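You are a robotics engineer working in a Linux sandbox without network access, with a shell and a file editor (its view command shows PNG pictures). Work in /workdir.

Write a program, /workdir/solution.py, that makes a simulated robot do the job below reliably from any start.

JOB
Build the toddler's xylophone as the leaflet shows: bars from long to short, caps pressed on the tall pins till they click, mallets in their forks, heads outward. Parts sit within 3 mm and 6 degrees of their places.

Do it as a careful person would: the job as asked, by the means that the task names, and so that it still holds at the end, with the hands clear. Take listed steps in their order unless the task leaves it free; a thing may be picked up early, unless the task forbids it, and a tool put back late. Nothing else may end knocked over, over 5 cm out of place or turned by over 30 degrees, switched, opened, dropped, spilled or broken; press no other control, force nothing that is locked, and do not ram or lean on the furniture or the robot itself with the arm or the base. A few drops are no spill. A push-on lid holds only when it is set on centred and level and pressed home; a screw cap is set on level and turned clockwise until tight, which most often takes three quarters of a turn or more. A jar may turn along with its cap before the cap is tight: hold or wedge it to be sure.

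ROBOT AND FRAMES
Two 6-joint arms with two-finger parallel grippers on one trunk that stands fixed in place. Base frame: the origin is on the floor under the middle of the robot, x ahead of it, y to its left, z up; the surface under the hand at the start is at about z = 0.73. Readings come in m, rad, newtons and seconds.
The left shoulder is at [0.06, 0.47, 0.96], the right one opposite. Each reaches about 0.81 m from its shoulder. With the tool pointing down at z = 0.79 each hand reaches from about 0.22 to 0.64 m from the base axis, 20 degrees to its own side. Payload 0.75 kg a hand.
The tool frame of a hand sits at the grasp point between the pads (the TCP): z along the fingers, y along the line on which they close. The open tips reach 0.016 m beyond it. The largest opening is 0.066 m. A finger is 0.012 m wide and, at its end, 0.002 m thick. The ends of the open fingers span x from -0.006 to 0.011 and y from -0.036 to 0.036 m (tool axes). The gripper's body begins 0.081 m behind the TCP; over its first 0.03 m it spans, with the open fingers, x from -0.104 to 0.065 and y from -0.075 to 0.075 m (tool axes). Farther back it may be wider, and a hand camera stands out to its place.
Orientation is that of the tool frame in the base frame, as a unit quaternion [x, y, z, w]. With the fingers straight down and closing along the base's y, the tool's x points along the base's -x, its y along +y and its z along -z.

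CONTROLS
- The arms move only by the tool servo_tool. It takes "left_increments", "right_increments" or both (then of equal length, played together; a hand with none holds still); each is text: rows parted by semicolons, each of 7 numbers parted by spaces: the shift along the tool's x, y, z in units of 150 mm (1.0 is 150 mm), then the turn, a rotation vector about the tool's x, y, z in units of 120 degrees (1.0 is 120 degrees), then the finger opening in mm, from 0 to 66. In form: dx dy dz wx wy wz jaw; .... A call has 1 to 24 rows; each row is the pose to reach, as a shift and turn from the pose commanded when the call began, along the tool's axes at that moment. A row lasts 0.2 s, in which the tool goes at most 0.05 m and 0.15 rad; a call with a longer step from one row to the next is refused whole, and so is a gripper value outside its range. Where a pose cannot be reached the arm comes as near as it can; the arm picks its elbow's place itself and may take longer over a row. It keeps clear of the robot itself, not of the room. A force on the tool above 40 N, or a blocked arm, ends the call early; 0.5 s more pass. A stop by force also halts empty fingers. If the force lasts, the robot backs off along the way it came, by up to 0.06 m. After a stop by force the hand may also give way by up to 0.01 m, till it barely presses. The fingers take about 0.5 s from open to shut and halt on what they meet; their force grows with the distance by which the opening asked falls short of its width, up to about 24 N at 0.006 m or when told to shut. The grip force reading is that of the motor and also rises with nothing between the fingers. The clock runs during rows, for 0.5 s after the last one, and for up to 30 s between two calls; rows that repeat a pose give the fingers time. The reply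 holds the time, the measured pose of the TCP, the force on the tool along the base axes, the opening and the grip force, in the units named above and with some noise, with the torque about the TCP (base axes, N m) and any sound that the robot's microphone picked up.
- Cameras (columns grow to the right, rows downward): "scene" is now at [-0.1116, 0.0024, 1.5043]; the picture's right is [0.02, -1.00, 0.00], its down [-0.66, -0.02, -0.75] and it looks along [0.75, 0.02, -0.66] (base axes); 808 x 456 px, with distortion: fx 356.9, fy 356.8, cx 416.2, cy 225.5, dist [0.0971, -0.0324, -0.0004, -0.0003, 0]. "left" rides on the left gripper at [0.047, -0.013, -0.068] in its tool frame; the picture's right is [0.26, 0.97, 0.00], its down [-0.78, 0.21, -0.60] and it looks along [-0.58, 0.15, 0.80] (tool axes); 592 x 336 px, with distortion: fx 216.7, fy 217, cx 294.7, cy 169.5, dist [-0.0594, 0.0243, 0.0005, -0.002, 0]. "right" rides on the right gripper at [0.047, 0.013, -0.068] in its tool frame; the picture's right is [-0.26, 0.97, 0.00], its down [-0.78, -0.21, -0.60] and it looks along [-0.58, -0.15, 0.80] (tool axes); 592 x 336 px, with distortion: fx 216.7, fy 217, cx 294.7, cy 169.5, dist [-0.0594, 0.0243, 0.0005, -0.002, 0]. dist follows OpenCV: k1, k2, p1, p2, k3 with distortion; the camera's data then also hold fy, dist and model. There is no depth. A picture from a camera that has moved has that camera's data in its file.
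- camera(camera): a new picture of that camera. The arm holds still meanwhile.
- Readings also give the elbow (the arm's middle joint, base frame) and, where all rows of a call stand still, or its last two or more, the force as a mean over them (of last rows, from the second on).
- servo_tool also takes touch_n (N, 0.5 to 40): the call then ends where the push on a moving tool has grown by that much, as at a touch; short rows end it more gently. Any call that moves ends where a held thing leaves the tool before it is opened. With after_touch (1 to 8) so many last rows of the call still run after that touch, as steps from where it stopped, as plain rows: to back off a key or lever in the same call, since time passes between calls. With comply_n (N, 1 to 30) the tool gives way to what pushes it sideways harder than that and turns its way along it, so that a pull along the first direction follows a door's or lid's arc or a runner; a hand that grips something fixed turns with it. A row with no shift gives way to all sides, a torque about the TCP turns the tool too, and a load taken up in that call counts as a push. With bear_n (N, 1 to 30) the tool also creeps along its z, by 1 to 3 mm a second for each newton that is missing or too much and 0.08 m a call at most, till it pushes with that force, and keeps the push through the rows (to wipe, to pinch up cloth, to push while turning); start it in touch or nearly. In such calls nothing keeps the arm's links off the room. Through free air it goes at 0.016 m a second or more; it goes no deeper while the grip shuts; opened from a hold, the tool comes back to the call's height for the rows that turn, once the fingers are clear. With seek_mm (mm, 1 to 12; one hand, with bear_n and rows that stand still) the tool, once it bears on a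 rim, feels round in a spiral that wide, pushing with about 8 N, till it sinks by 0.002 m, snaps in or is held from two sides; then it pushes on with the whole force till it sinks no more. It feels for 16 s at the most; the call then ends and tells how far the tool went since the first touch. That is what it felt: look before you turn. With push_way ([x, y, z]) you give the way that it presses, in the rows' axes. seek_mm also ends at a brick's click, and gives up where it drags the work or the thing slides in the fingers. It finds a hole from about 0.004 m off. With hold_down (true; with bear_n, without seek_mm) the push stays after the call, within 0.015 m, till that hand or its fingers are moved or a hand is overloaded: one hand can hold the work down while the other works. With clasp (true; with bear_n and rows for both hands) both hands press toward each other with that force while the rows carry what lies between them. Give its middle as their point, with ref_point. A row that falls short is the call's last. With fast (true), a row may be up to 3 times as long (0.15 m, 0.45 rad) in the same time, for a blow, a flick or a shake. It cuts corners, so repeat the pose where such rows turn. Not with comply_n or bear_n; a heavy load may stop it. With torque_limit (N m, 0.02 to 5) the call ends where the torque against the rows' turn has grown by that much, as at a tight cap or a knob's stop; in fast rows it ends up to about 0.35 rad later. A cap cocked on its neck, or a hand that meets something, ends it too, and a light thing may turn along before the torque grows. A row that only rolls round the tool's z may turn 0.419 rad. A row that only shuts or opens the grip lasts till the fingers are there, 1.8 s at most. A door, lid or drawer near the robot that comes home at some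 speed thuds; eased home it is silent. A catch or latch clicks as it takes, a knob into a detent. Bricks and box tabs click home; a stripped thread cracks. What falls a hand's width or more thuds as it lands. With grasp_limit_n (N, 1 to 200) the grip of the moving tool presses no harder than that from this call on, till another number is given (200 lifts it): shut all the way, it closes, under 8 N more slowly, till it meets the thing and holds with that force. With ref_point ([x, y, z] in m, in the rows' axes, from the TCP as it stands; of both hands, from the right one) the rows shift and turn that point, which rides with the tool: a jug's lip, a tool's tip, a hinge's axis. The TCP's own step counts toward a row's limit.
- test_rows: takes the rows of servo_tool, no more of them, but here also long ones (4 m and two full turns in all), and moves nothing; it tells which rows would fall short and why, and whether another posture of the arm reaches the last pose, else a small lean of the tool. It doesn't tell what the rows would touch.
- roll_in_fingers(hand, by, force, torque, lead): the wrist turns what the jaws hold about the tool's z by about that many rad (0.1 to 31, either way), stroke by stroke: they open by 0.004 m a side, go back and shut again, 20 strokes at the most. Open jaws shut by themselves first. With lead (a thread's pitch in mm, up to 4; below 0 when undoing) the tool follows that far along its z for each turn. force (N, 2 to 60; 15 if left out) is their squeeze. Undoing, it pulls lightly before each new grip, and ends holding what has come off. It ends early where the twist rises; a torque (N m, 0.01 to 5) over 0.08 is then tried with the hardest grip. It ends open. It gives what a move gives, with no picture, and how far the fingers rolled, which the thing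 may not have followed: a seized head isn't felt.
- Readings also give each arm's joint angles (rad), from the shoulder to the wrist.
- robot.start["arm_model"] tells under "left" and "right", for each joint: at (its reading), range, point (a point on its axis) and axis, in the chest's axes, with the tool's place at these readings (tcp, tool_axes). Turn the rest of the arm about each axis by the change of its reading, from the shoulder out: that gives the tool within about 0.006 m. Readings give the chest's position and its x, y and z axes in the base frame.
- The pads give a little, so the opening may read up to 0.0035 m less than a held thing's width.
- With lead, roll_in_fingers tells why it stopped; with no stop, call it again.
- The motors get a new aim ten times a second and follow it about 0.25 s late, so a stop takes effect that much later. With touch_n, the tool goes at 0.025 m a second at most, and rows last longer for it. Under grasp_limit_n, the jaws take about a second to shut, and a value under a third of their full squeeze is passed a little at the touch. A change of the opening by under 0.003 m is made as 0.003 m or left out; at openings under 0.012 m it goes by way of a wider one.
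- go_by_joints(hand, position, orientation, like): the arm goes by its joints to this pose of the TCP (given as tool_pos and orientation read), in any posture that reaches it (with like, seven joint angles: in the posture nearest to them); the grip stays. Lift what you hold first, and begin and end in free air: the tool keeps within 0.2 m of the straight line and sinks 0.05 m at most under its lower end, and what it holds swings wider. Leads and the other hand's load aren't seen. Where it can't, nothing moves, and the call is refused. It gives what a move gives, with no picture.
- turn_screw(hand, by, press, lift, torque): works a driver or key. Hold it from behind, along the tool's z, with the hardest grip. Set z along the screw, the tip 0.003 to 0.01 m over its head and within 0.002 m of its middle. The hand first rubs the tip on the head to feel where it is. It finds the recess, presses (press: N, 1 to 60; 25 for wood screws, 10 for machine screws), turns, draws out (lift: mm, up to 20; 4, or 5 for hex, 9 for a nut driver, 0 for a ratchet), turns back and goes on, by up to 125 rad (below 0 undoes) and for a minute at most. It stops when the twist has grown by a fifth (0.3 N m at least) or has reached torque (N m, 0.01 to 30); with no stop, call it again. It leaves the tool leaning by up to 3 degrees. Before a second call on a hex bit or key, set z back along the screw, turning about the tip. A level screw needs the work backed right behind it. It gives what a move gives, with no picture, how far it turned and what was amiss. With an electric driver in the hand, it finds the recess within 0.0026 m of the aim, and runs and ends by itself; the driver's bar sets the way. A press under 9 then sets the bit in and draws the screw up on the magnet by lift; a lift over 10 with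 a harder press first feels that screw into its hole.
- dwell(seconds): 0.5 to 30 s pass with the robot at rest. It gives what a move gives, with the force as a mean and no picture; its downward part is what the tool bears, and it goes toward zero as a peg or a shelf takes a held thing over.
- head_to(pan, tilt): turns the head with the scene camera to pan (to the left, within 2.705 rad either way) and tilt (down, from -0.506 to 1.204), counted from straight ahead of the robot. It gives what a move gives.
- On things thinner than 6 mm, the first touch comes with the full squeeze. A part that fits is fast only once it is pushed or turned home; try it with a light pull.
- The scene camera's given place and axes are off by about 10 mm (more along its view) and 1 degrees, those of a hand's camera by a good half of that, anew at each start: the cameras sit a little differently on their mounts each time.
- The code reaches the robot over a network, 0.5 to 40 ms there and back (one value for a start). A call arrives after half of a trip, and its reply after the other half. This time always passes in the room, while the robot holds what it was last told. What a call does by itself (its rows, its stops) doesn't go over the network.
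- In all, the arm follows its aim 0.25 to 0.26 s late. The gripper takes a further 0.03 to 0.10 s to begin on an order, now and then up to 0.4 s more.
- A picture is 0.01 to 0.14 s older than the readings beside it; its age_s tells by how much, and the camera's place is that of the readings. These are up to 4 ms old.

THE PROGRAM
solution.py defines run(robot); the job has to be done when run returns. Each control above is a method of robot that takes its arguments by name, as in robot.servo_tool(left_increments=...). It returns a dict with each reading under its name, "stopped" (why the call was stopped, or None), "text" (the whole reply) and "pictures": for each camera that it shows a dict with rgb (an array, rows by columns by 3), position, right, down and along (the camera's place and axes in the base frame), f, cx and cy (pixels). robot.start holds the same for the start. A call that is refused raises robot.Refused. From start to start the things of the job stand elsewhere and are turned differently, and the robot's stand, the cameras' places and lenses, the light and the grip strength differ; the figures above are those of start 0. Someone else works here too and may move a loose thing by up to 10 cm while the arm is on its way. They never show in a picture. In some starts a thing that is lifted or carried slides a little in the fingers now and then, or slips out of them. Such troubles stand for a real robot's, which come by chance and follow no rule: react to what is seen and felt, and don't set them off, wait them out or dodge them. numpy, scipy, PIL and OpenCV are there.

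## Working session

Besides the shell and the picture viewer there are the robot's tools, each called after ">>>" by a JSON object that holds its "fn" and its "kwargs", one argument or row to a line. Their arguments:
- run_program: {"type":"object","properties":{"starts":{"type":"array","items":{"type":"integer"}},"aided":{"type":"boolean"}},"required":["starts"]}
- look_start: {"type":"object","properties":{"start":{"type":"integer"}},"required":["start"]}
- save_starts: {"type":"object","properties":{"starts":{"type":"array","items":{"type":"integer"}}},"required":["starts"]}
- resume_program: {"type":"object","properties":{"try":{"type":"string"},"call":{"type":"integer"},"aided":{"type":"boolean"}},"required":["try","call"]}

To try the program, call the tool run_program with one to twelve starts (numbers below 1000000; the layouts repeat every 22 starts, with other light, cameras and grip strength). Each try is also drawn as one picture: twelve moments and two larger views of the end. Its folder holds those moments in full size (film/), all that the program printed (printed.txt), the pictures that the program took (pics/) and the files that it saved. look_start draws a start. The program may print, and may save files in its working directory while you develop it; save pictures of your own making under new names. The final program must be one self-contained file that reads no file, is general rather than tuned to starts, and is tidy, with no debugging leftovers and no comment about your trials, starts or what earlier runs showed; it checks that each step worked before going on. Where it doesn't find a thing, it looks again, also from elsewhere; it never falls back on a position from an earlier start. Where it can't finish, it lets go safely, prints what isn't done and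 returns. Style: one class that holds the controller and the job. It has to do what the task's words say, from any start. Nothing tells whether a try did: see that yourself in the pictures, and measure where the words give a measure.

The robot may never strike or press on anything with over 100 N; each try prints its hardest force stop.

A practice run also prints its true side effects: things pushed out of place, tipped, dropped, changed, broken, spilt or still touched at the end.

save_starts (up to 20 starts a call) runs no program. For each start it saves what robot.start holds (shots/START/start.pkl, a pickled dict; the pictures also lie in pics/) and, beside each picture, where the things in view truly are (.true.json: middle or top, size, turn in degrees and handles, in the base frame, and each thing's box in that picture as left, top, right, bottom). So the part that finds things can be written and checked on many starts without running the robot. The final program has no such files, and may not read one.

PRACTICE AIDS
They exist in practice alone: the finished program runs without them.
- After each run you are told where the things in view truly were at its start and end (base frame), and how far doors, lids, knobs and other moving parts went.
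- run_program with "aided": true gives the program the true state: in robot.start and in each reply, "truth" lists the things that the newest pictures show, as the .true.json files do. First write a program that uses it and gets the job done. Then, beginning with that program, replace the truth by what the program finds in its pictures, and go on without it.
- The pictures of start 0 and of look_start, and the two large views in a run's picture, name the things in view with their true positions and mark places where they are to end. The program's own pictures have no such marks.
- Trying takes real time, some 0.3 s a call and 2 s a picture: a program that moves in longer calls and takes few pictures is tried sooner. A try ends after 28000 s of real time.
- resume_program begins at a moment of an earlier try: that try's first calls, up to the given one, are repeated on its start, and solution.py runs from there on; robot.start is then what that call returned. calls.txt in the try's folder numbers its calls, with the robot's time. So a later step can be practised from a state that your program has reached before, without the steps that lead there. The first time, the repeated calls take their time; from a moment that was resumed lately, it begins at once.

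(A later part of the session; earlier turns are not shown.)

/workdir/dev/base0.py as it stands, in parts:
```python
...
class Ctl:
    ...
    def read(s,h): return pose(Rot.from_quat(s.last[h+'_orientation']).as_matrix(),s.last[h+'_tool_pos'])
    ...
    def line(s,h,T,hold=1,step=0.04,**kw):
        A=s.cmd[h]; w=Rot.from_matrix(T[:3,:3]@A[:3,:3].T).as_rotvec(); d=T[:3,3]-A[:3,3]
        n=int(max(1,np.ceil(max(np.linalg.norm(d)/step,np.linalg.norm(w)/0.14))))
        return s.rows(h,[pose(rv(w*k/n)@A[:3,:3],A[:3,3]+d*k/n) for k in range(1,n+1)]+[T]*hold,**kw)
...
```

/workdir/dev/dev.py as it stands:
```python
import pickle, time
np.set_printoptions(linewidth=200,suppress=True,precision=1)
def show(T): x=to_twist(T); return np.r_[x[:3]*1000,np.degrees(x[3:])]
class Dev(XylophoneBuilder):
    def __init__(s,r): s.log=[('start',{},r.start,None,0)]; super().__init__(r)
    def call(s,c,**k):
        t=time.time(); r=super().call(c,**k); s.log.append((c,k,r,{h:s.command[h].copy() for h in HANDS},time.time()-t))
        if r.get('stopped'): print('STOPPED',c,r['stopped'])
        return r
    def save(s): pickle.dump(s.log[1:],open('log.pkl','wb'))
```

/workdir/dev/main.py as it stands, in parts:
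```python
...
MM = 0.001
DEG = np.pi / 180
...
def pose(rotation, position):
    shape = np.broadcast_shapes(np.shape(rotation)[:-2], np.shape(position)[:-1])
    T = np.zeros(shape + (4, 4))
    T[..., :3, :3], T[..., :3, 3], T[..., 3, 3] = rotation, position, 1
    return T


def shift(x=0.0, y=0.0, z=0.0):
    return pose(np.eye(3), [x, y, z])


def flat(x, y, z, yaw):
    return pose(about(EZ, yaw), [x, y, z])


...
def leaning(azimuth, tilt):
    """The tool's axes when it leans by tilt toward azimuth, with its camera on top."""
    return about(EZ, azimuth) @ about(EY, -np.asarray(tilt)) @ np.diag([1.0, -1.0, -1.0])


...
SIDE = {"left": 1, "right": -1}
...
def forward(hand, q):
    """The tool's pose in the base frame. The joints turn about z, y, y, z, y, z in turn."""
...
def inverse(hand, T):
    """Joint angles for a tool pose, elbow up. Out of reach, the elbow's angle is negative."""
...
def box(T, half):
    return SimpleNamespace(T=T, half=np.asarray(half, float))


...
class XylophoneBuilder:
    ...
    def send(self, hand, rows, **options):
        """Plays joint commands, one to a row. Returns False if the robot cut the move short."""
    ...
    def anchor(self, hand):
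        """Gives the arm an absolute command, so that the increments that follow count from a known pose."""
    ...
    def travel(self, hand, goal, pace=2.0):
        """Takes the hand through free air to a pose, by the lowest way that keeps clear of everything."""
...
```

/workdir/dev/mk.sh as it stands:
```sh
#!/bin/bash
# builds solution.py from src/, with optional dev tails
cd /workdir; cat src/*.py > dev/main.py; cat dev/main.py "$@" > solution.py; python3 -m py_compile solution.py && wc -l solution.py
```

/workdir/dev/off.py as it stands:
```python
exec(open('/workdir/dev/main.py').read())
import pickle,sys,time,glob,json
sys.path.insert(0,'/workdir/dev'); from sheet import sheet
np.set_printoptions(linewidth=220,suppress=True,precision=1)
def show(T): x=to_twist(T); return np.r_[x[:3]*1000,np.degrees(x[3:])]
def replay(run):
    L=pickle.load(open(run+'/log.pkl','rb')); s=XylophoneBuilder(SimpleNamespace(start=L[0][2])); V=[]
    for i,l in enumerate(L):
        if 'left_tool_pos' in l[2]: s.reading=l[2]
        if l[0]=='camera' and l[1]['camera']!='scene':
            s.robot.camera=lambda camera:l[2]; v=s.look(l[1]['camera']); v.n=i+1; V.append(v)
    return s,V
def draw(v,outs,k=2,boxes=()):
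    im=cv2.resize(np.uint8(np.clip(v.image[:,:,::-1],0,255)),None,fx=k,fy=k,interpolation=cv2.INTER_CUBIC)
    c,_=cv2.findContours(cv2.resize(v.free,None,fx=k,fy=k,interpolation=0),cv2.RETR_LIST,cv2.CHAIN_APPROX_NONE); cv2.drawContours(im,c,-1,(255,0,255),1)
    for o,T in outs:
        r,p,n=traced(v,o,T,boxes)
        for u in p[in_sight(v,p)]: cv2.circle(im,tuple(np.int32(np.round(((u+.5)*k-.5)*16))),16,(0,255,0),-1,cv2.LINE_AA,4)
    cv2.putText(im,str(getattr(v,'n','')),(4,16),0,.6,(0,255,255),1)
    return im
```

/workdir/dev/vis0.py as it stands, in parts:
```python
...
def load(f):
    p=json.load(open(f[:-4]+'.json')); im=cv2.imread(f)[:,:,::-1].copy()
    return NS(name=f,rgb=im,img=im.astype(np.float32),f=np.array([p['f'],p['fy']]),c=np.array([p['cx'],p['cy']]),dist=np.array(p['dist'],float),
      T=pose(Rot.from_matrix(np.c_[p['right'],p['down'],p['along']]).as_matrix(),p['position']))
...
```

```bash
cd /workdir; cat > dev/t9.py <<'E'
exec(open('/workdir/dev/off.py').read())
L=pickle.load(open(sys.argv[1]+'/log.pkl','rb'))
h='left'
def J(r,h): return np.delete(r[h+'_joint angles'],2)*np.where([1,0,0,1,0,1],-SIDE[h],1)+[0,.195,-.195,0,0,0]
q0=J(L[4][2],h); c0=L[5][3][h]; p0=np.array(L[4][2][h+'_tool_pos'])
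print(q0*1000,c0*1000)
for i in range(int(sys.argv[2]),int(sys.argv[3])):
    c,k,r,cmd,t=L[i]
    cm=cmd[h] if c=='go_by_joints' else L[i+1][3][h] if L[i+1][0]!='go_by_joints' else cmd[h]*np.nan
    print(i,c[:2],' '.join('%4.0f'%v for v in (cm-c0)*1000),'|',' '.join('%4.0f'%v for v in (J(r,h)-c0)*1000),'|',(r[h+'_tool_pos']-p0)*1000,r[h+'_contact_force'])
E
python3 dev/t9.py runs/009_start0 4 243 | awk 'NR<2 || (NR>46 && NR<200)'
```

```text
[-867. 1148.  671.  611.  958. 2014.] [-864.2 1135.2  669.6  619.   954.9 2014.3]
49 se    0    0    0    0    0    0 |    0   36   15   -3    0   -3 | [ -1.2   6.  -18.7] [3.4, -3.9, -1.2]
50 se    0   30    0    0    0    0 |    0   41   15   -5    3   -2 | [ -1.7   6.9 -21.6] [-3.2, 3.2, 1.0]
51 se    0    0    0    0    0    0 |    0   43    8   -8   10    5 | [ -1.6   7.1 -20.6] [-0.1, 0.8, -2.4]
52 se    2    0    0    0    0    0 |    0   41    6   -8   10    5 | [ -1.4   7.  -20.2] [0.8, -0.9, -1.0]
53 se    4    0    0    0    0    0 |    0   41    6   -8    8    7 | [ -1.2   6.3 -19.6] [-0.3, -1.1, -1.7]
54 se    6    0    0    0    0    0 |    2   41    4   -8    8    9 | [ -0.8   6.4 -19.2] [0.0, 1.0, -1.1]
55 se    8    0    0    0    0    0 |    5   41    4  -10    7   11 | [  0.5   7.7 -18.8] [-0.4, 0.9, -1.8]
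56 se   10    0    0    0    0    0 |    5   41    4  -10   12   11 | [  0.8   8.5 -18.4] [-1.4, 0.7, -1.6]
57 se   12    0    0    0    0    0 |    5   39    1  -10   12   11 | [  1.4   8.3 -16.8] [-1.3, 1.6, -0.9]
58 se   14    0    0    0    0    0 |    7   39   -1  -10   10   11 | [  2.2   8.7 -16.5] [0.9, -0.5, -1.2]
59 se   16    0    0    0    0    0 |    7   39   -1   -6   10    9 | [  2.6   8.9 -16. ] [0.0, -1.1, -0.9]
60 se   18    0    0    0    0    0 |   12   39   -1   -6   10    9 | [  5.   11.4 -15.7] [1.5, -2.8, -1.2]
61 se   20    0    0    0    0    0 |   14   39   -1   -6    8    9 | [  5.3  11.5 -15.5] [2.0, -1.7, -0.2]
62 se   22    0    0    0    0    0 |   16   37   -1   -5    7    7 | [  6.5  12.3 -15.1] [0.8, -1.4, -0.2]
63 se   24    0    0    0    0    0 |   18   37    1   -5    7    7 | [  7.5  13.2 -14.9] [2.5, -2.6, -0.1]
64 se   22    0    0    0    0    0 |   18   37    1   -3    5    5 | [  7.7  13.3 -14.7] [3.9, -4.7, -0.2]
65 se   20    0    0    0    0    0 |   18   37    1   -3    7    5 | [  7.7  13.5 -14.6] [1.2, -0.7, -1.6]
66 se   18    0    0    0    0    0 |   18   37    1   -3    7    5 | [  7.7  13.7 -14.5] [1.8, -2.1, -0.7]
67 se   16    0    0    0    0    0 |   18   37    1   -6    1    2 | [  7.9  12.4 -14.2] [3.7, -4.8, -1.3]
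68 se   14    0    0    0    0    0 |   18   36    1   -6    1    2 | [  7.8  12.3 -14.1] [1.6, -2.2, -0.4]
69 se   12    0    0    0    0    0 |   18   36    1   -6    3    2 | [  7.6  12.6 -14.1] [1.9, -1.9, -1.2]
70 se   10    0    0    0    0    0 |   16   36    1   -6    8    2 | [  6.3  12.6 -14.3] [2.0, -0.4, -0.5]
71 se    8    0    0    0    0    0 |   12   36    1   -6    8    2 | [  4.8  10.6 -14.2] [3.1, -3.2, -0.2]
72 se    6    0    0    0    0    0 |   11   36    8   -1   -2   -3 | [  4.3   9.6 -15.7] [4.1, -4.7, -1.4]
73 se    4    0    0    0    0    0 |    9   36    9   -3    5   -2 | [  3.4  10.4 -15.9] [2.1, -1.3, -1.2]
74 se    2    0    0    0    0    0 |    9   34    8   -3    8   -0 | [  2.9  10.3 -15.8] [-0.8, 1.9, -1.7]
75 se    0    0    0    0    0    0 |    5   34    8   -3    3   -0 | [  1.6   7.6 -15.4] [1.1, -2.1, -0.5]
76 se    0    4    0    0    0    0 |    4   34   11    1   -6   -0 | [  2.    6.7 -15.6] [2.9, -2.2, -0.6]
77 se    0    8    0    0    0    0 |    4   34   11    1    0   -0 | [  1.4   7.2 -15.7] [0.2, -0.2, 0.1]
78 se    0   12    0    0    0    0 |    4   34   11   -6   -4    2 | [  0.7   6.5 -16.1] [0.6, 0.3, 0.5]
79 se    0   16    0    0    0    0 |    4   34   11   -6   -4    4 | [  0.7   6.3 -16.1] [-0.6, 0.7, 0.3]
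80 se    0   20    0    0    0    0 |    4   34   11   -6    7    4 | [  0.2   8.  -16.4] [-3.6, 4.7, 0.3]
81 se    0   24    0    0    0    0 |    4   37    9   -5    5    4 | [  0.4   7.9 -17.8] [-2.8, 3.3, 1.2]
82 se    0   28    0    0    0    0 |    4   37    9   -1   -4   -0 | [  1.4   6.3 -17.4] [0.6, 0.8, 1.1]
83 se    0   32    0    0    0    0 |    4   50    8   -3    5   -0 | [ -0.1   8.8 -24.9] [-3.7, 5.0, -0.2]
84 se    0   36    0    0    0    0 |    4   50    8   -3    3   -0 | [ -0.1   8.5 -24.9] [-3.3, 2.8, 1.8]
85 se    0   40    0    0    0    0 |    4   50    8   -3   -6   -0 | [  0.6   7.1 -24.7] [0.3, -1.2, 1.5]
86 se    0   44    0    0    0    0 |    4   55    8   -3    0   -0 | [ -0.3   8.4 -28.6] [-2.3, 3.1, 0.5]
87 se    0   48    0    0    0    0 |    4   58    8   -6    0    4 | [ -1.    8.3 -30.9] [-1.7, 1.8, 0.8]
88 se    0   44    0    0    0    0 |    4   60    8   -6    0    5 | [ -1.4   8.4 -31.5] [0.6, 0.5, 1.1]
89 se    0   40    0    0    0    0 |    4   60    8   -6    3    5 | [ -1.6   8.9 -31.6] [0.4, -0.2, 0.0]
90 se    0   36    0    0    0    0 |    4   60    8   -5    5    5 | [ -1.6   9.5 -32. ] [-1.4, 2.8, 0.1]
91 se    0   32    0    0    0    0 |    4   60    8   -6    7    7 | [ -1.9   9.8 -32. ] [-1.2, -0.1, -0.4]
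92 se    0   28    0    0    0    0 |    4   58    8   -1    0    4 | [ -0.9   8.7 -31. ] [1.1, -0.7, -0.8]
93 se    0   24    0    0    0    0 |    4   58    8   -3    7    5 | [ -1.5   9.2 -31.2] [-1.0, 1.1, -0.5]
94 se    0   20    0    0    0    0 |    4   58    6   -5    8    5 | [ -1.3   9.2 -30.6] [-0.4, 1.1, -1.1]
95 se    0   16    0    0    0    0 |    4   58    1   -5   10    5 | [ -1.2   8.8 -29.1] [0.7, 0.4, -0.9]
96 se    0   12    0    0    0    0 |    4   58    1   -8    7    5 | [ -1.    7.8 -28.7] [0.9, -0.6, -1.3]
97 se    0    8    0    0    0    0 |    2   57    1   -3    7    4 | [ -0.4   8.  -27.6] [1.5, -1.7, -1.6]
98 se    0    4    0    0    0    0 |    2   55    1   -3    8    2 | [ -0.3   8.1 -25.7] [0.9, -0.9, -1.4]
99 se    0    0    0    0    0    0 |    2   50   -3   -5    8    2 | [  0.7   6.8 -21.3] [3.7, -3.6, -1.4]
100 se    0    0    4    0    0    0 |    2   43    1   -5   10    2 | [  0.2   7.2 -18.8] [1.2, -1.9, -0.5]
101 se    0    0    8    0    0    0 |    2   39   18    1   -4   -2 | [ -0.4   7.7 -20.9] [5.0, -5.2, -1.0]
102 se    0    0   12    0    0    0 |    2   39   18   -1    0   -2 | [ -1.2   7.9 -21.2] [1.1, -1.1, -1.6]
103 se    0    0   16    0    0    0 |    2   37   20   -3   -2    2 | [ -1.5   8.  -21.6] [4.1, -4.9, -1.7]
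104 se    0    0   20    0    0    0 |    2   37   25   -3    0    2 | [ -2.3   9.1 -23.2] [2.4, -3.1, -1.2]
105 se    0    0   24    0    0    0 |    2   37   34    1   -6   -2 | [ -3.2  10.2 -26.3] [5.1, -5.5, -1.6]
106 se    0    0   28    0    0    0 |    2   36   39    1    0   -3 | [ -3.6  11.4 -26.8] [1.5, -2.6, -1.3]
107 se    0    0   32    0    0    0 |    2   36   39    1    0   -3 | [ -3.7  11.4 -26.6] [2.4, -2.6, -0.9]
108 se    0    0   36    0    0    0 |    2   36   43    1    1   -3 | [ -4.7  12.8 -28. ] [0.9, -0.9, -1.4]
109 se    0    0   40    0    0    0 |    2   36   43    1    3   -2 | [ -4.7  12.8 -27.9] [1.9, -2.3, -0.8]
110 se    0    0   44    0    0    0 |    2   34   53    1   -4   -2 | [ -6.   13.3 -30.9] [4.0, -4.5, -1.5]
111 se    0    0   48    0    0    0 |    2   34   53    1    0   -2 | [ -6.4  14.2 -30.7] [2.5, -4.9, -1.5]
112 se    0    0   44    0    0    0 |    2   34   53    1    3   -2 | [ -6.5  14.8 -31. ] [-0.2, -0.3, -2.2]
113 se    0    0   40    0    0    0 |    2   34   48   -1   12    2 | [ -6.6  14.9 -29.4] [-1.9, 2.1, -0.5]
114 se    0    0   36    0    0    0 |    2   34   48   -1   -2    2 | [ -5.5  12.5 -28.8] [2.5, -2.0, -0.8]
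115 se    0    0   32    0    0    0 |    2   34   46   -3    3    2 | [ -5.9  13.  -28.2] [-1.6, 1.7, -1.9]
116 se    0    0   28    0    0    0 |    2   34   43   -5    8    4 | [ -6.   13.1 -27.4] [-1.1, 2.0, -1.4]
117 se    0    0   24    0    0    0 |    2   32   43   -6    5    4 | [ -5.6  12.1 -26.9] [-0.2, 0.4, -1.3]
118 se    0    0   20    0    0    0 |    2   32   30   -1    5    2 | [ -3.3  10.4 -22.2] [0.6, -0.8, -0.4]
119 se    0    0   16    0    0    0 |    2   32   25   -1   10    2 | [ -2.7  10.1 -20.5] [-1.3, 2.8, 0.4]
120 se    0    0   12    0    0    0 |    2   32   25   -1   -4    2 | [ -1.9   7.7 -19.8] [2.3, -0.9, -0.3]
121 se    0    0    8    0    0    0 |    2   32   25   -3    0    2 | [ -2.2   8.  -19.8] [-0.8, 0.7, -1.0]
122 se    0    0    4    0    0    0 |    2   32   23   -3    5    2 | [ -2.4   8.5 -19.3] [-1.8, 1.6, -0.7]
123 se    0    0    0    0    0    0 |    2   30   22    2   -7    2 | [ -0.4   6.1 -17. ] [4.2, -4.4, -0.6]
124 se    0    0    0    0    4    0 |    2   30   20   -1    3    2 | [ -1.5   7.9 -17.5] [-0.4, 1.0, -1.0]
125 se    0    0    0    0    8    0 |    2   30   20   -1    5    2 | [ -1.6   8.  -17.2] [0.4, 1.0, 0.2]
126 se    0    0    0    0   12    0 |    2   30   20   -1    5    2 | [ -1.4   7.9 -16.9] [1.1, -0.5, -1.2]
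127 se    0    0    0    0   16    0 |    0   30   -5   -5   33    4 | [-0.1  8.2 -9.7] [-2.1, 2.3, -0.9]
128 se    0    0    0    0   20    0 |    0   30   -5   -5   28    4 | [ 0.3  7.2 -9.5] [1.5, -2.3, -0.2]
129 se    0    0    0    0   24    0 |    0   30   -1   -5   24    4 | [  0.1   7.2 -10.2] [2.8, -3.0, 0.3]
130 se    0    0    0    0   28    0 |    0   30   -1   -6   33    4 | [ -0.8   8.9 -10.9] [0.1, 0.2, -0.3]
131 se    0    0    0    0   32    0 |    0   30   -1   -6   33    4 | [ -0.9   8.9 -10.9] [0.2, -0.3, -0.8]
132 se    0    0    0    0   36    0 |    0   30   -1   -1   36    4 | [ -0.7  10.1 -10.6] [2.1, -2.2, -0.3]
133 se    0    0    0    0   40    0 |    0   30    1   -3   45    4 | [ -1.5  11.4 -11.5] [0.3, -0.1, 0.1]
134 se    0    0    0    0   44    0 |    0   29    4   -3   42    4 | [ -1.8  11.5 -12.6] [2.9, -3.5, -0.6]
135 se    0    0    0    0   48    0 |    0   29    4   -3   42    4 | [ -1.9  11.6 -12.6] [2.1, -2.8, -1.2]
136 se    0    0    0    0   44    0 |    0   29    6   -3   43    4 | [ -2.   12.  -12.7] [0.5, -0.9, -0.4]
137 se    0    0    0    0   40    0 |    0   29    4   -3   47    4 | [ -2.3  12.5 -12.7] [-0.4, 0.4, -0.6]
138 se    0    0    0    0   36    0 |    0   29    4   -3   47    4 | [ -2.2  12.4 -12.6] [-1.0, 0.2, -0.1]
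139 se    0    0    0    0   32    0 |    0   29    4   -6   40    5 | [ -2.   10.5 -12.5] [1.4, -0.3, -1.2]
140 se    0    0    0    0   28    0 |    0   29   -1   -8   43    9 | [ -1.7  10.6 -10.9] [-2.0, 2.7, -0.7]
141 se    0    0    0    0   24    0 |    0   29   -1   -3   28    7 | [-0.2  7.8 -9.8] [2.5, -2.2, -0.4]
142 se    0    0    0    0   20    0 |    0   29   -1   -3   28    7 | [-0.2  7.8 -9.8] [-0.6, 0.7, -0.4]
143 se    0    0    0    0   16    0 |    0   29   -1   -5   22    7 | [ 0.1  6.6 -9.7] [-0.6, -0.1, -0.3]
144 se    0    0    0    0   12    0 |    0   29   -1   -6   19    7 | [ 0.3  6.1 -9.5] [0.4, 0.3, 0.3]
145 se    0    0    0    0    8    0 |    0   29   -1   -6   21    7 | [ 0.1  6.3 -9.6] [-1.6, 3.9, 0.0]
146 se    0    0    0    0    4    0 |    0   29   -1   -8   10    9 | [ 0.8  4.4 -8.7] [0.6, -0.9, -0.2]
147 se  nan  nan  nan  nan  nan  nan |    0   29   -3   -8   14    9 | [ 0.7  4.9 -8.7] [-2.1, 3.4, 0.4]
148 go    2    0    0    0   -0    0 |    0   29   -3   -6    8    7 | [ 1.2  4.1 -8.3] [1.6, -2.7, -0.6]
149 go    4    0    0    0   -0    0 |    0   29   -1   -6    8    7 | [ 1.2  4.  -8.4] [1.6, -2.1, 0.0]
150 go    6    0    0    0   -0    0 |    0   29   -1   -6    5    7 | [ 1.2  3.9 -8.7] [0.7, -1.0, -0.8]
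151 go    8    0    0    0   -0    0 |    2   27    2   -3    1    2 | [ 1.6  3.8 -8.9] [2.6, -3.0, -0.8]
152 go   10    0    0    0   -0    0 |    4   27    2   -3    1    2 | [ 2.6  5.  -8.9] [2.7, -3.2, 0.3]
153 go   12    0    0    0   -0    0 |    5   27    4   -3    0    2 | [ 3.6  6.  -9. ] [3.7, -3.7, -0.1]
154 go   14    0    0    0   -0    0 |    7   27   11   -3   -6    2 | [  3.5   7.  -11.2] [3.3, -4.6, -0.4]
155 go   16    0    0    0   -0    0 |    9   27   11   -3   -6    2 | [  4.1   7.9 -11.5] [3.9, -3.9, 0.2]
156 go   18    0    0    0   -0    0 |   12   27   13   -3   -7    2 | [  5.7   9.7 -11.3] [2.1, -3.0, -0.8]
157 go   20    0    0    0   -0    0 |   12   27   13   -3   -7    2 | [  5.9  10.  -11.2] [0.9, -1.7, -0.4]
158 go   22    0    0    0   -0    0 |   18   27   13   -3   -7    2 | [  7.6  11.9 -11.4] [1.3, -2.6, -0.4]
159 go   24    0    0    0   -0    0 |   18   27   13   -1   -7    2 | [  7.8  12.6 -11.5] [1.5, -1.6, -1.1]
160 go   22    0    0    0   -0    0 |   18   27   13   -1   -7    2 | [  7.9  12.7 -11.5] [1.7, -1.9, 0.6]
161 go   20    0    0    0   -0    0 |   18   25   13   -3   -7    2 | [  7.9  12.8 -11.5] [0.5, -1.3, -0.8]
162 go   18    0    0    0   -0    0 |   18   25   13   -3   -4    2 | [  7.7  13.1 -11.2] [1.4, -0.8, -0.6]
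163 go   16    0    0    0   -0    0 |   18   25   13   -3    0    2 | [  7.5  13.6 -11.3] [-0.5, 0.1, 0.1]
164 go   14    0    0    0   -0    0 |   18   25   11   -3    5    2 | [  7.2  14.5 -11.1] [-2.8, 3.0, 1.4]
165 go   12    0    0    0   -0    0 |   18   25   11   -3    5    2 | [  7.2  14.3 -11. ] [-0.9, 0.9, -0.8]
166 go   10    0    0    0   -0    0 |   16   25   11   -3    7    2 | [  6.1  13.  -11.3] [-0.6, 1.5, 0.0]
167 go    8    0    0    0   -0    0 |   16   25   11   -5    5    2 | [  6.   12.5 -11.2] [-2.3, 3.5, -0.5]
168 go    6    0    0    0   -0    0 |   14   25    9   -5    5    2 | [  5.2  11.7 -10.8] [-0.4, 1.6, -0.9]
169 go    4    0    0    0   -0    0 |   11   25    8   -5   10    2 | [  4.2  11.3 -10.6] [-2.7, 2.8, 0.1]
170 go    2    0    0    0   -0    0 |    7   25   11   -1   -7   -0 | [  4.1   7.4 -10.1] [2.8, -2.9, -0.7]
171 go    0    0    0    0   -0    0 |    5   25   13    1   -9   -2 | [  3.4   6.1 -10.6] [1.7, -2.0, 0.2]
172 go    0    4    0    0   -0    0 |    5   25    8   -3    7   -2 | [  2.3   8.  -10.1] [-2.1, 2.1, -0.8]
173 go    0    8    0    0   -0    0 |    5   25    8   -1    0   -2 | [ 2.9  6.8 -9.6] [1.1, -1.4, 0.8]
174 go    0   12    0    0   -0    0 |    5   25    8   -3    1   -2 | [ 2.6  6.9 -9.8] [-1.3, 1.1, 0.4]
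175 go    0   16    0    0   -0    0 |    5   25    9    1    0   -2 | [  2.8   6.7 -10.2] [-0.8, 1.0, 0.9]
176 go    0   20    0    0   -0    0 |    5   29    9    2   -2   -2 | [  2.8   7.  -11.4] [-0.3, -0.1, 1.8]
177 go    0   24    0    0   -0    0 |    5   36    9    1   -2   -0 | [  1.9   7.4 -16.3] [-2.0, 2.0, 0.7]
178 go    0   28    0    0   -0    0 |    5   36   11    1   -4   -0 | [  1.7   7.4 -16.9] [-1.4, 1.7, 1.7]
179 go    0   32    0    0   -0    0 |    5   41   11   -1    1   -0 | [  0.7   8.4 -20.3] [-1.4, 1.8, 0.5]
180 go    0   36    0    0   -0    0 |    4   48   11   -3    0    2 | [  0.1   8.4 -24.9] [-3.2, 3.4, 1.0]
181 go    0   40    0    0   -0    0 |    4   50   11   -6   -4    5 | [  0.    7.6 -26.1] [0.6, -0.4, 0.3]
182 go    0   44    0    0   -0    0 |    4   55   11    1   -2    2 | [ -0.3   9.  -28.8] [-1.2, 1.1, 0.9]
183 go    0   48    0    0   -0    0 |    4   58   11   -1    3   -0 | [ -1.   10.4 -31.8] [-1.3, 3.6, 0.7]
184 go    0   44    0    0   -0    0 |    4   62    9   -1    5   -0 | [ -1.3  10.7 -33.5] [-2.9, 2.9, 0.1]
185 go    0   40    0    0   -0    0 |    4   62    9   -1    0   -0 | [ -0.9   9.6 -33. ] [0.8, -1.1, -0.2]
186 go    0   36    0    0   -0    0 |    4   62    9   -1    3   -0 | [ -1.1  10.2 -33.2] [-0.5, 1.9, -0.8]
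187 go    0   32    0    0   -0    0 |    4   62    9   -3   -2   -0 | [ -1.1   9.  -33.2] [1.9, -1.3, -0.9]
188 go    0   28    0    0   -0    0 |    4   60    9   -6    1    4 | [ -1.6   9.4 -33.5] [0.0, -0.4, -1.5]
189 go    0   24    0    0   -0    0 |    4   60    9   -6    3    5 | [ -1.9   9.7 -33.4] [-0.1, -0.3, -0.5]
190 go    0   20    0    0   -0    0 |    4   60    9   -6    7    9 | [ -2.   10.2 -33.1] [0.7, -1.1, -2.4]
191 go    0   16    0    0   -0    0 |    4   58    9    1    1   -2 | [ -0.8   9.8 -31.4] [2.0, -1.2, -1.4]
192 go    0   12    0    0   -0    0 |    4   53    9   -3    3   -2 | [ -0.6   8.8 -28.2] [2.2, -2.8, -1.3]
193 go    0    8    0    0   -0    0 |    4   51    9   -5    5    2 | [ -1.    8.7 -27.1] [1.7, -1.2, -1.9]
194 go    0    4    0    0   -0    0 |    4   46    9   -1    0    2 | [  0.3   7.8 -23.6] [2.5, -1.5, -2.0]
195 go    0    0    0    0   -0    0 |    4   46    9   -1    5    2 | [ -0.1   8.6 -22.7] [0.8, -2.0, -1.2]
196 go    0    0    4    0   -0    0 |    4   43    9   -1    3    2 | [  0.3   7.8 -21.2] [2.2, -3.4, -1.3]
197 go    0    0    8    0   -0    0 |    4   41   11    1   -2    2 | [  0.6   7.  -20.4] [3.9, -5.3, -1.2]
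198 go    0    0   12    0   -0    0 |    4   37   20   -3   -4    2 | [ -0.8   7.9 -21.8] [4.2, -4.6, -0.7]
199 go    0    0   16    0   -0    0 |    4   37   20   -3    5   -0 | [ -1.6   9.5 -21.9] [1.3, -1.3, -0.9]
200 go    0    0   20    0   -0    0 |    4   37   22   -3    1   -0 | [ -1.5   9.  -22.1] [3.6, -3.6, -1.0]
201 go    0    0   24    0   -0    0 |    2   37   30   -1   -4   -2 | [ -2.3   9.8 -24.7] [4.9, -3.9, -0.9]
```

```bash
cd /workdir; cat > dev/t10.py <<'E'
exec(open('/workdir/dev/off.py').read())
np.set_printoptions(precision=2)
L=pickle.load(open(sys.argv[1]+'/log.pkl','rb'))
h='left'
def J(r,h): return np.delete(r[h+'_joint angles'],2)*np.where([1,0,0,1,0,1],-SIDE[h],1)+[0,.195,-.195,0,0,0]
X=[];Y=[]
for i in range(5,len(L)-1):
    c,k,r,cmd,t=L[i]
    cm=cmd[h] if c=='go_by_joints' else L[i+1][3][h] if L[i+1][0]!='go_by_joints' else None
    if cm is None: continue
    q=J(r,h); T=forward(h,q); Ts=forward(h,q+1e-6*np.eye(6))
    Jm=np.c_[(Ts[:,:3,3]-T[:3,3]),Rotation.from_matrix(Ts[:,:3,:3]@T[:3,:3].T).as_rotvec()]/1e-6
    X.append(cm-q);Y.append(Jm@np.r_[r[h+'_contact_force'],r[h+'_torque']])
X=np.array(X);Y=np.array(Y)
import matplotlib; matplotlib.use('Agg'); import matplotlib.pyplot as plt
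f,a=plt.subplots(2,3,figsize=(13,7))
for j in range(6):
    p=np.polyfit(X[:,j],Y[:,j],1); print(j,p,np.corrcoef(X[:,j],Y[:,j])[0,1]); a.flat[j].plot(X[:,j]*1000,Y[:,j],'.-',lw=.3)
plt.savefig('v/a.png')
E
python3 dev/t10.py runs/009_start0
```

```text
Traceback (most recent call last):
  File "/workdir/dev/t10.py", line 15, in <module>
    import matplotlib; matplotlib.use('Agg'); import matplotlib.pyplot as plt
    ^^^^^^^^^^^^^^^^^
ModuleNotFoundError: No module named 'matplotlib'
```

```bash
cd /workdir; cat > dev/plot.py <<'E'
import cv2,numpy as np
def plot(series,w=430,h=320,lines=False,title=''):
    im=np.full((h,w,3),255,np.uint8); P=np.vstack([np.c_[x,y] for x,y in series]); lo,hi=P.min(0),P.max(0); d=np.maximum(hi-lo,1e-9)
    f=lambda p:np.int32(np.c_[40+(p[:,0]-lo[0])/d[0]*(w-50),h-25-(p[:,1]-lo[1])/d[1]*(h-45)])
    z=f(np.zeros((1,2)))[0]; cv2.line(im,(int(z[0]),0),(int(z[0]),h),(200,200,200)); cv2.line(im,(0,int(z[1])),(w,int(z[1])),(200,200,200))
    for (x,y),c in zip(series,[(200,0,0),(0,0,220),(0,150,0),(0,140,220),(150,0,150),(0,0,0)]*9):
        u=f(np.c_[x,y])
        if lines: cv2.polylines(im,[u],False,c,1,cv2.LINE_AA)
        for p in u: cv2.circle(im,tuple(map(int,p)),2,c,-1)
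    cv2.putText(im,'%s x %.3g..%.3g y %.3g..%.3g'%(title,lo[0],hi[0],lo[1],hi[1]),(4,13),0,.42,(0,0,0),1); return im
E
sed -i 's/^import matplotlib.*/from plot import plot/; s/^f,a=plt.*/ims=[]/; s/a.flat\[j\].plot.*/ims.append(plot([(X[:,j]*1000,Y[:,j])],title=str(j)))/; s/^plt.savefig.*/sheet(ims,3,1)/' dev/t10.py; python3 dev/t10.py runs/009_start0
```

```text
0 [-34.85  -0.08] -0.3032600727977821
1 [-24.69  -0.48] -0.4679663687815476
2 [-19.77  -0.18] -0.1620254518316619
3 [-11.09   0.02] -0.28771464259856955
4 [-45.73  -0.22] -0.46004993102789693
5 [ 0.37 -0.  ] 0.042191824304575354
```

View /workdir/v/a.png

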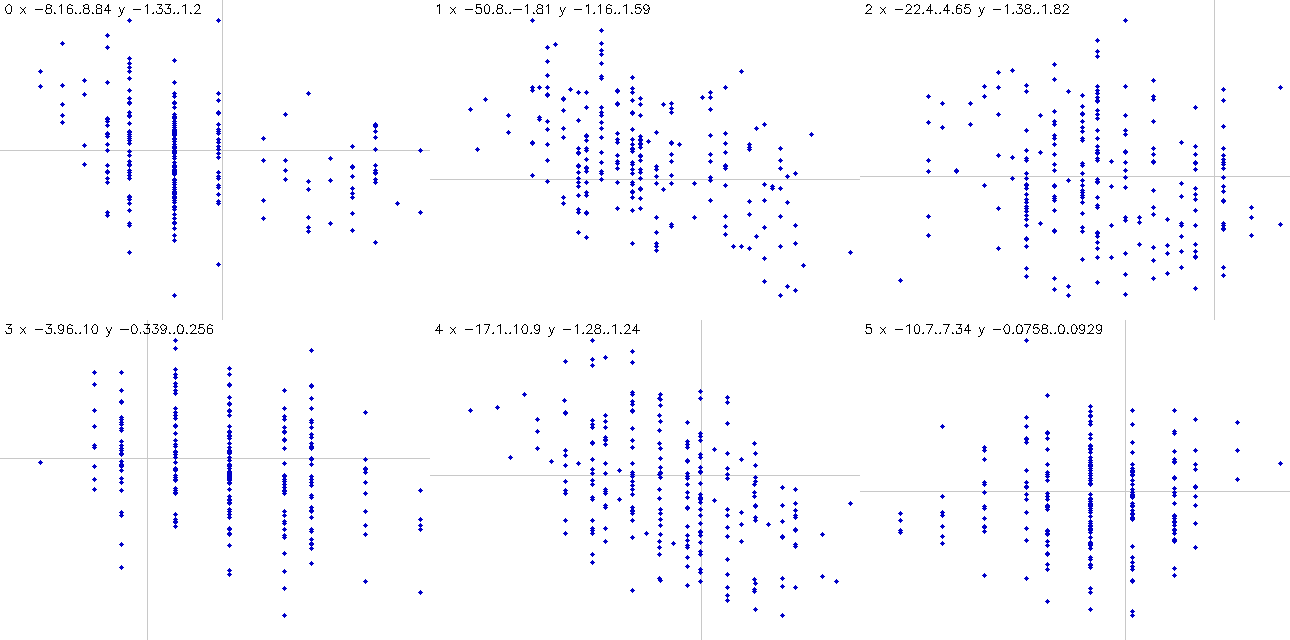

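```bash
cd /workdir; cat > dev/x3.py <<'E'
def run(robot):
    s=Dev(robot); out=open('o.txt','w')
    try:
        s.state[30:]=[.52,0,0]
        s.surroundings=[box(shift(.5,0,0),[1,1,.02]),box(shift(.78,0,.12),[.06,.25,.14]),box(shift(0,0,0),[.19,1,.11])]
        P=lambda h,az,t,x,y,z:pose(leaning(az*DEG*SIDE[h],t*DEG),[x,y*SIDE[h],z])
        s.travel('right',P('right',5,30,.36,.35,.26))
        h='left'; s.travel(h,P(h,0,38,.55,.035,.14)); s.anchor(h)
        pos=lambda:np.array(s.reading[h+'_tool_pos'])
        def J(): return np.delete(s.reading[h+'_joint angles'],2)*np.where([1,0,0,1,0,1],-SIDE[h],1)+[0,.195,-.195,0,0,0]
        def step(tag,d,n=1,rest=1,**k):
            p0=pos(); C=forward(h,s.command[h]); d=np.array(d)*MM
            s.send(h,np.array([inverse(h,shift(*(d*(i+1)/n))@C) for i in range(n)]+[inverse(h,shift(*d)@C)]*rest),**k)
            print(tag,'t %.1f'%s.reading['clock'],'dx',(pos()-p0)*1000,'x-c',(pos()-forward(h,s.command[h])[:3,3])*1000,'q-c',((J()-s.command[h])*1000).round(),s.reading[h+'_contact_force'],file=out)
        step('pre',[0,0,-15],3)
        for a in(.01,.1,.3,1):
            for i in range(12): step('tiny%g'%a,[0,0,-a])
        for n,rest,k in((1,0,{}),(3,1,{}),(20,1,{}),(3,1,dict(touch_n=20)),(3,1,dict(comply_n=20))):
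            for i in range(8):
                step('up',[0,0,30],2); step('down n%d r%d %s'%(n,rest,list(k)),[0,0,-30],n,rest,**k)
    finally: s.save(); out.close()
E
dev/mk.sh dev/dev.py dev/x3.py
```

```text
713 solution.py
```

>>> {"fn": "run_program", "kwargs": {
  "starts": [0]
}}

```text
start 0: the program ran to its end; ended at 182 s after 134 calls; force stops 0; side effects: none; picture: runs/010_start0/film.png
truly, at the start (base frame, m): xylophone frame middle [0.521, -0.035, 0.766], turned -90.0 degrees; red tone bar middle [0.595, -0.326, 0.744], turned -88.0 degrees; orange tone bar middle [0.595, 0.2, 0.744], turned -93.0 degrees; yellow tone bar middle [0.575, 0.417, 0.744], turned 69.0 degrees; green tone bar middle [0.595, -0.382, 0.744], turned -91.0 degrees; teal tone bar middle [0.595, -0.27, 0.744], turned -88.0 degrees; blue tone bar middle [0.485, 0.322, 0.744], turned -69.0 degrees; purple tone bar middle [0.611, -0.467, 0.744], turned 119.0 degrees; pink tone bar middle [0.697, 0.343, 0.744], turned -98.0 degrees; xylophone mallet middle [0.676, 0.062, 0.755], turned 90.0 degrees; xylophone mallet middle [0.675, -0.133, 0.755], turned -90.0 degrees; pin cap middle [0.683, 0.271, 0.746], turned 70.0 degrees; pin cap middle [0.391, -0.404, 0.746], turned -65.0 degrees; pin cap middle [0.395, 0.183, 0.746], turned 4.0 degrees; pin cap middle [0.37, -0.296, 0.737], turned -21.0 degrees; pin cap middle [0.396, 0.224, 0.746], turned -126.0 degrees
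truly, at the end (base frame, m): xylophone frame middle [0.521, -0.035, 0.766], turned -90.0 degrees; red tone bar middle [0.595, -0.326, 0.744], turned -88.0 degrees; orange tone bar middle [0.595, 0.2, 0.744], turned -93.0 degrees; yellow tone bar middle [0.575, 0.417, 0.744], turned 69.0 degrees; green tone bar middle [0.595, -0.382, 0.744], turned -91.0 degrees; teal tone bar middle [0.595, -0.27, 0.744], turned -88.0 degrees; blue tone bar middle [0.485, 0.322, 0.744], turned -69.0 degrees; purple tone bar middle [0.611, -0.467, 0.744], turned 119.0 degrees; pink tone bar middle [0.697, 0.343, 0.744], turned -98.0 degrees; xylophone mallet middle [0.676, 0.062, 0.755], turned 90.0 degrees; xylophone mallet middle [0.675, -0.133, 0.755], turned -90.0 degrees; pin cap middle [0.683, 0.271, 0.746], turned 70.0 degrees; pin cap middle [0.391, -0.404, 0.746], turned -65.0 degrees; pin cap middle [0.395, 0.183, 0.746], turned 4.0 degrees; pin cap middle [0.37, -0.296, 0.737], turned -21.0 degrees; pin cap middle [0.396, 0.224, 0.746], turned -126.0 degrees
```

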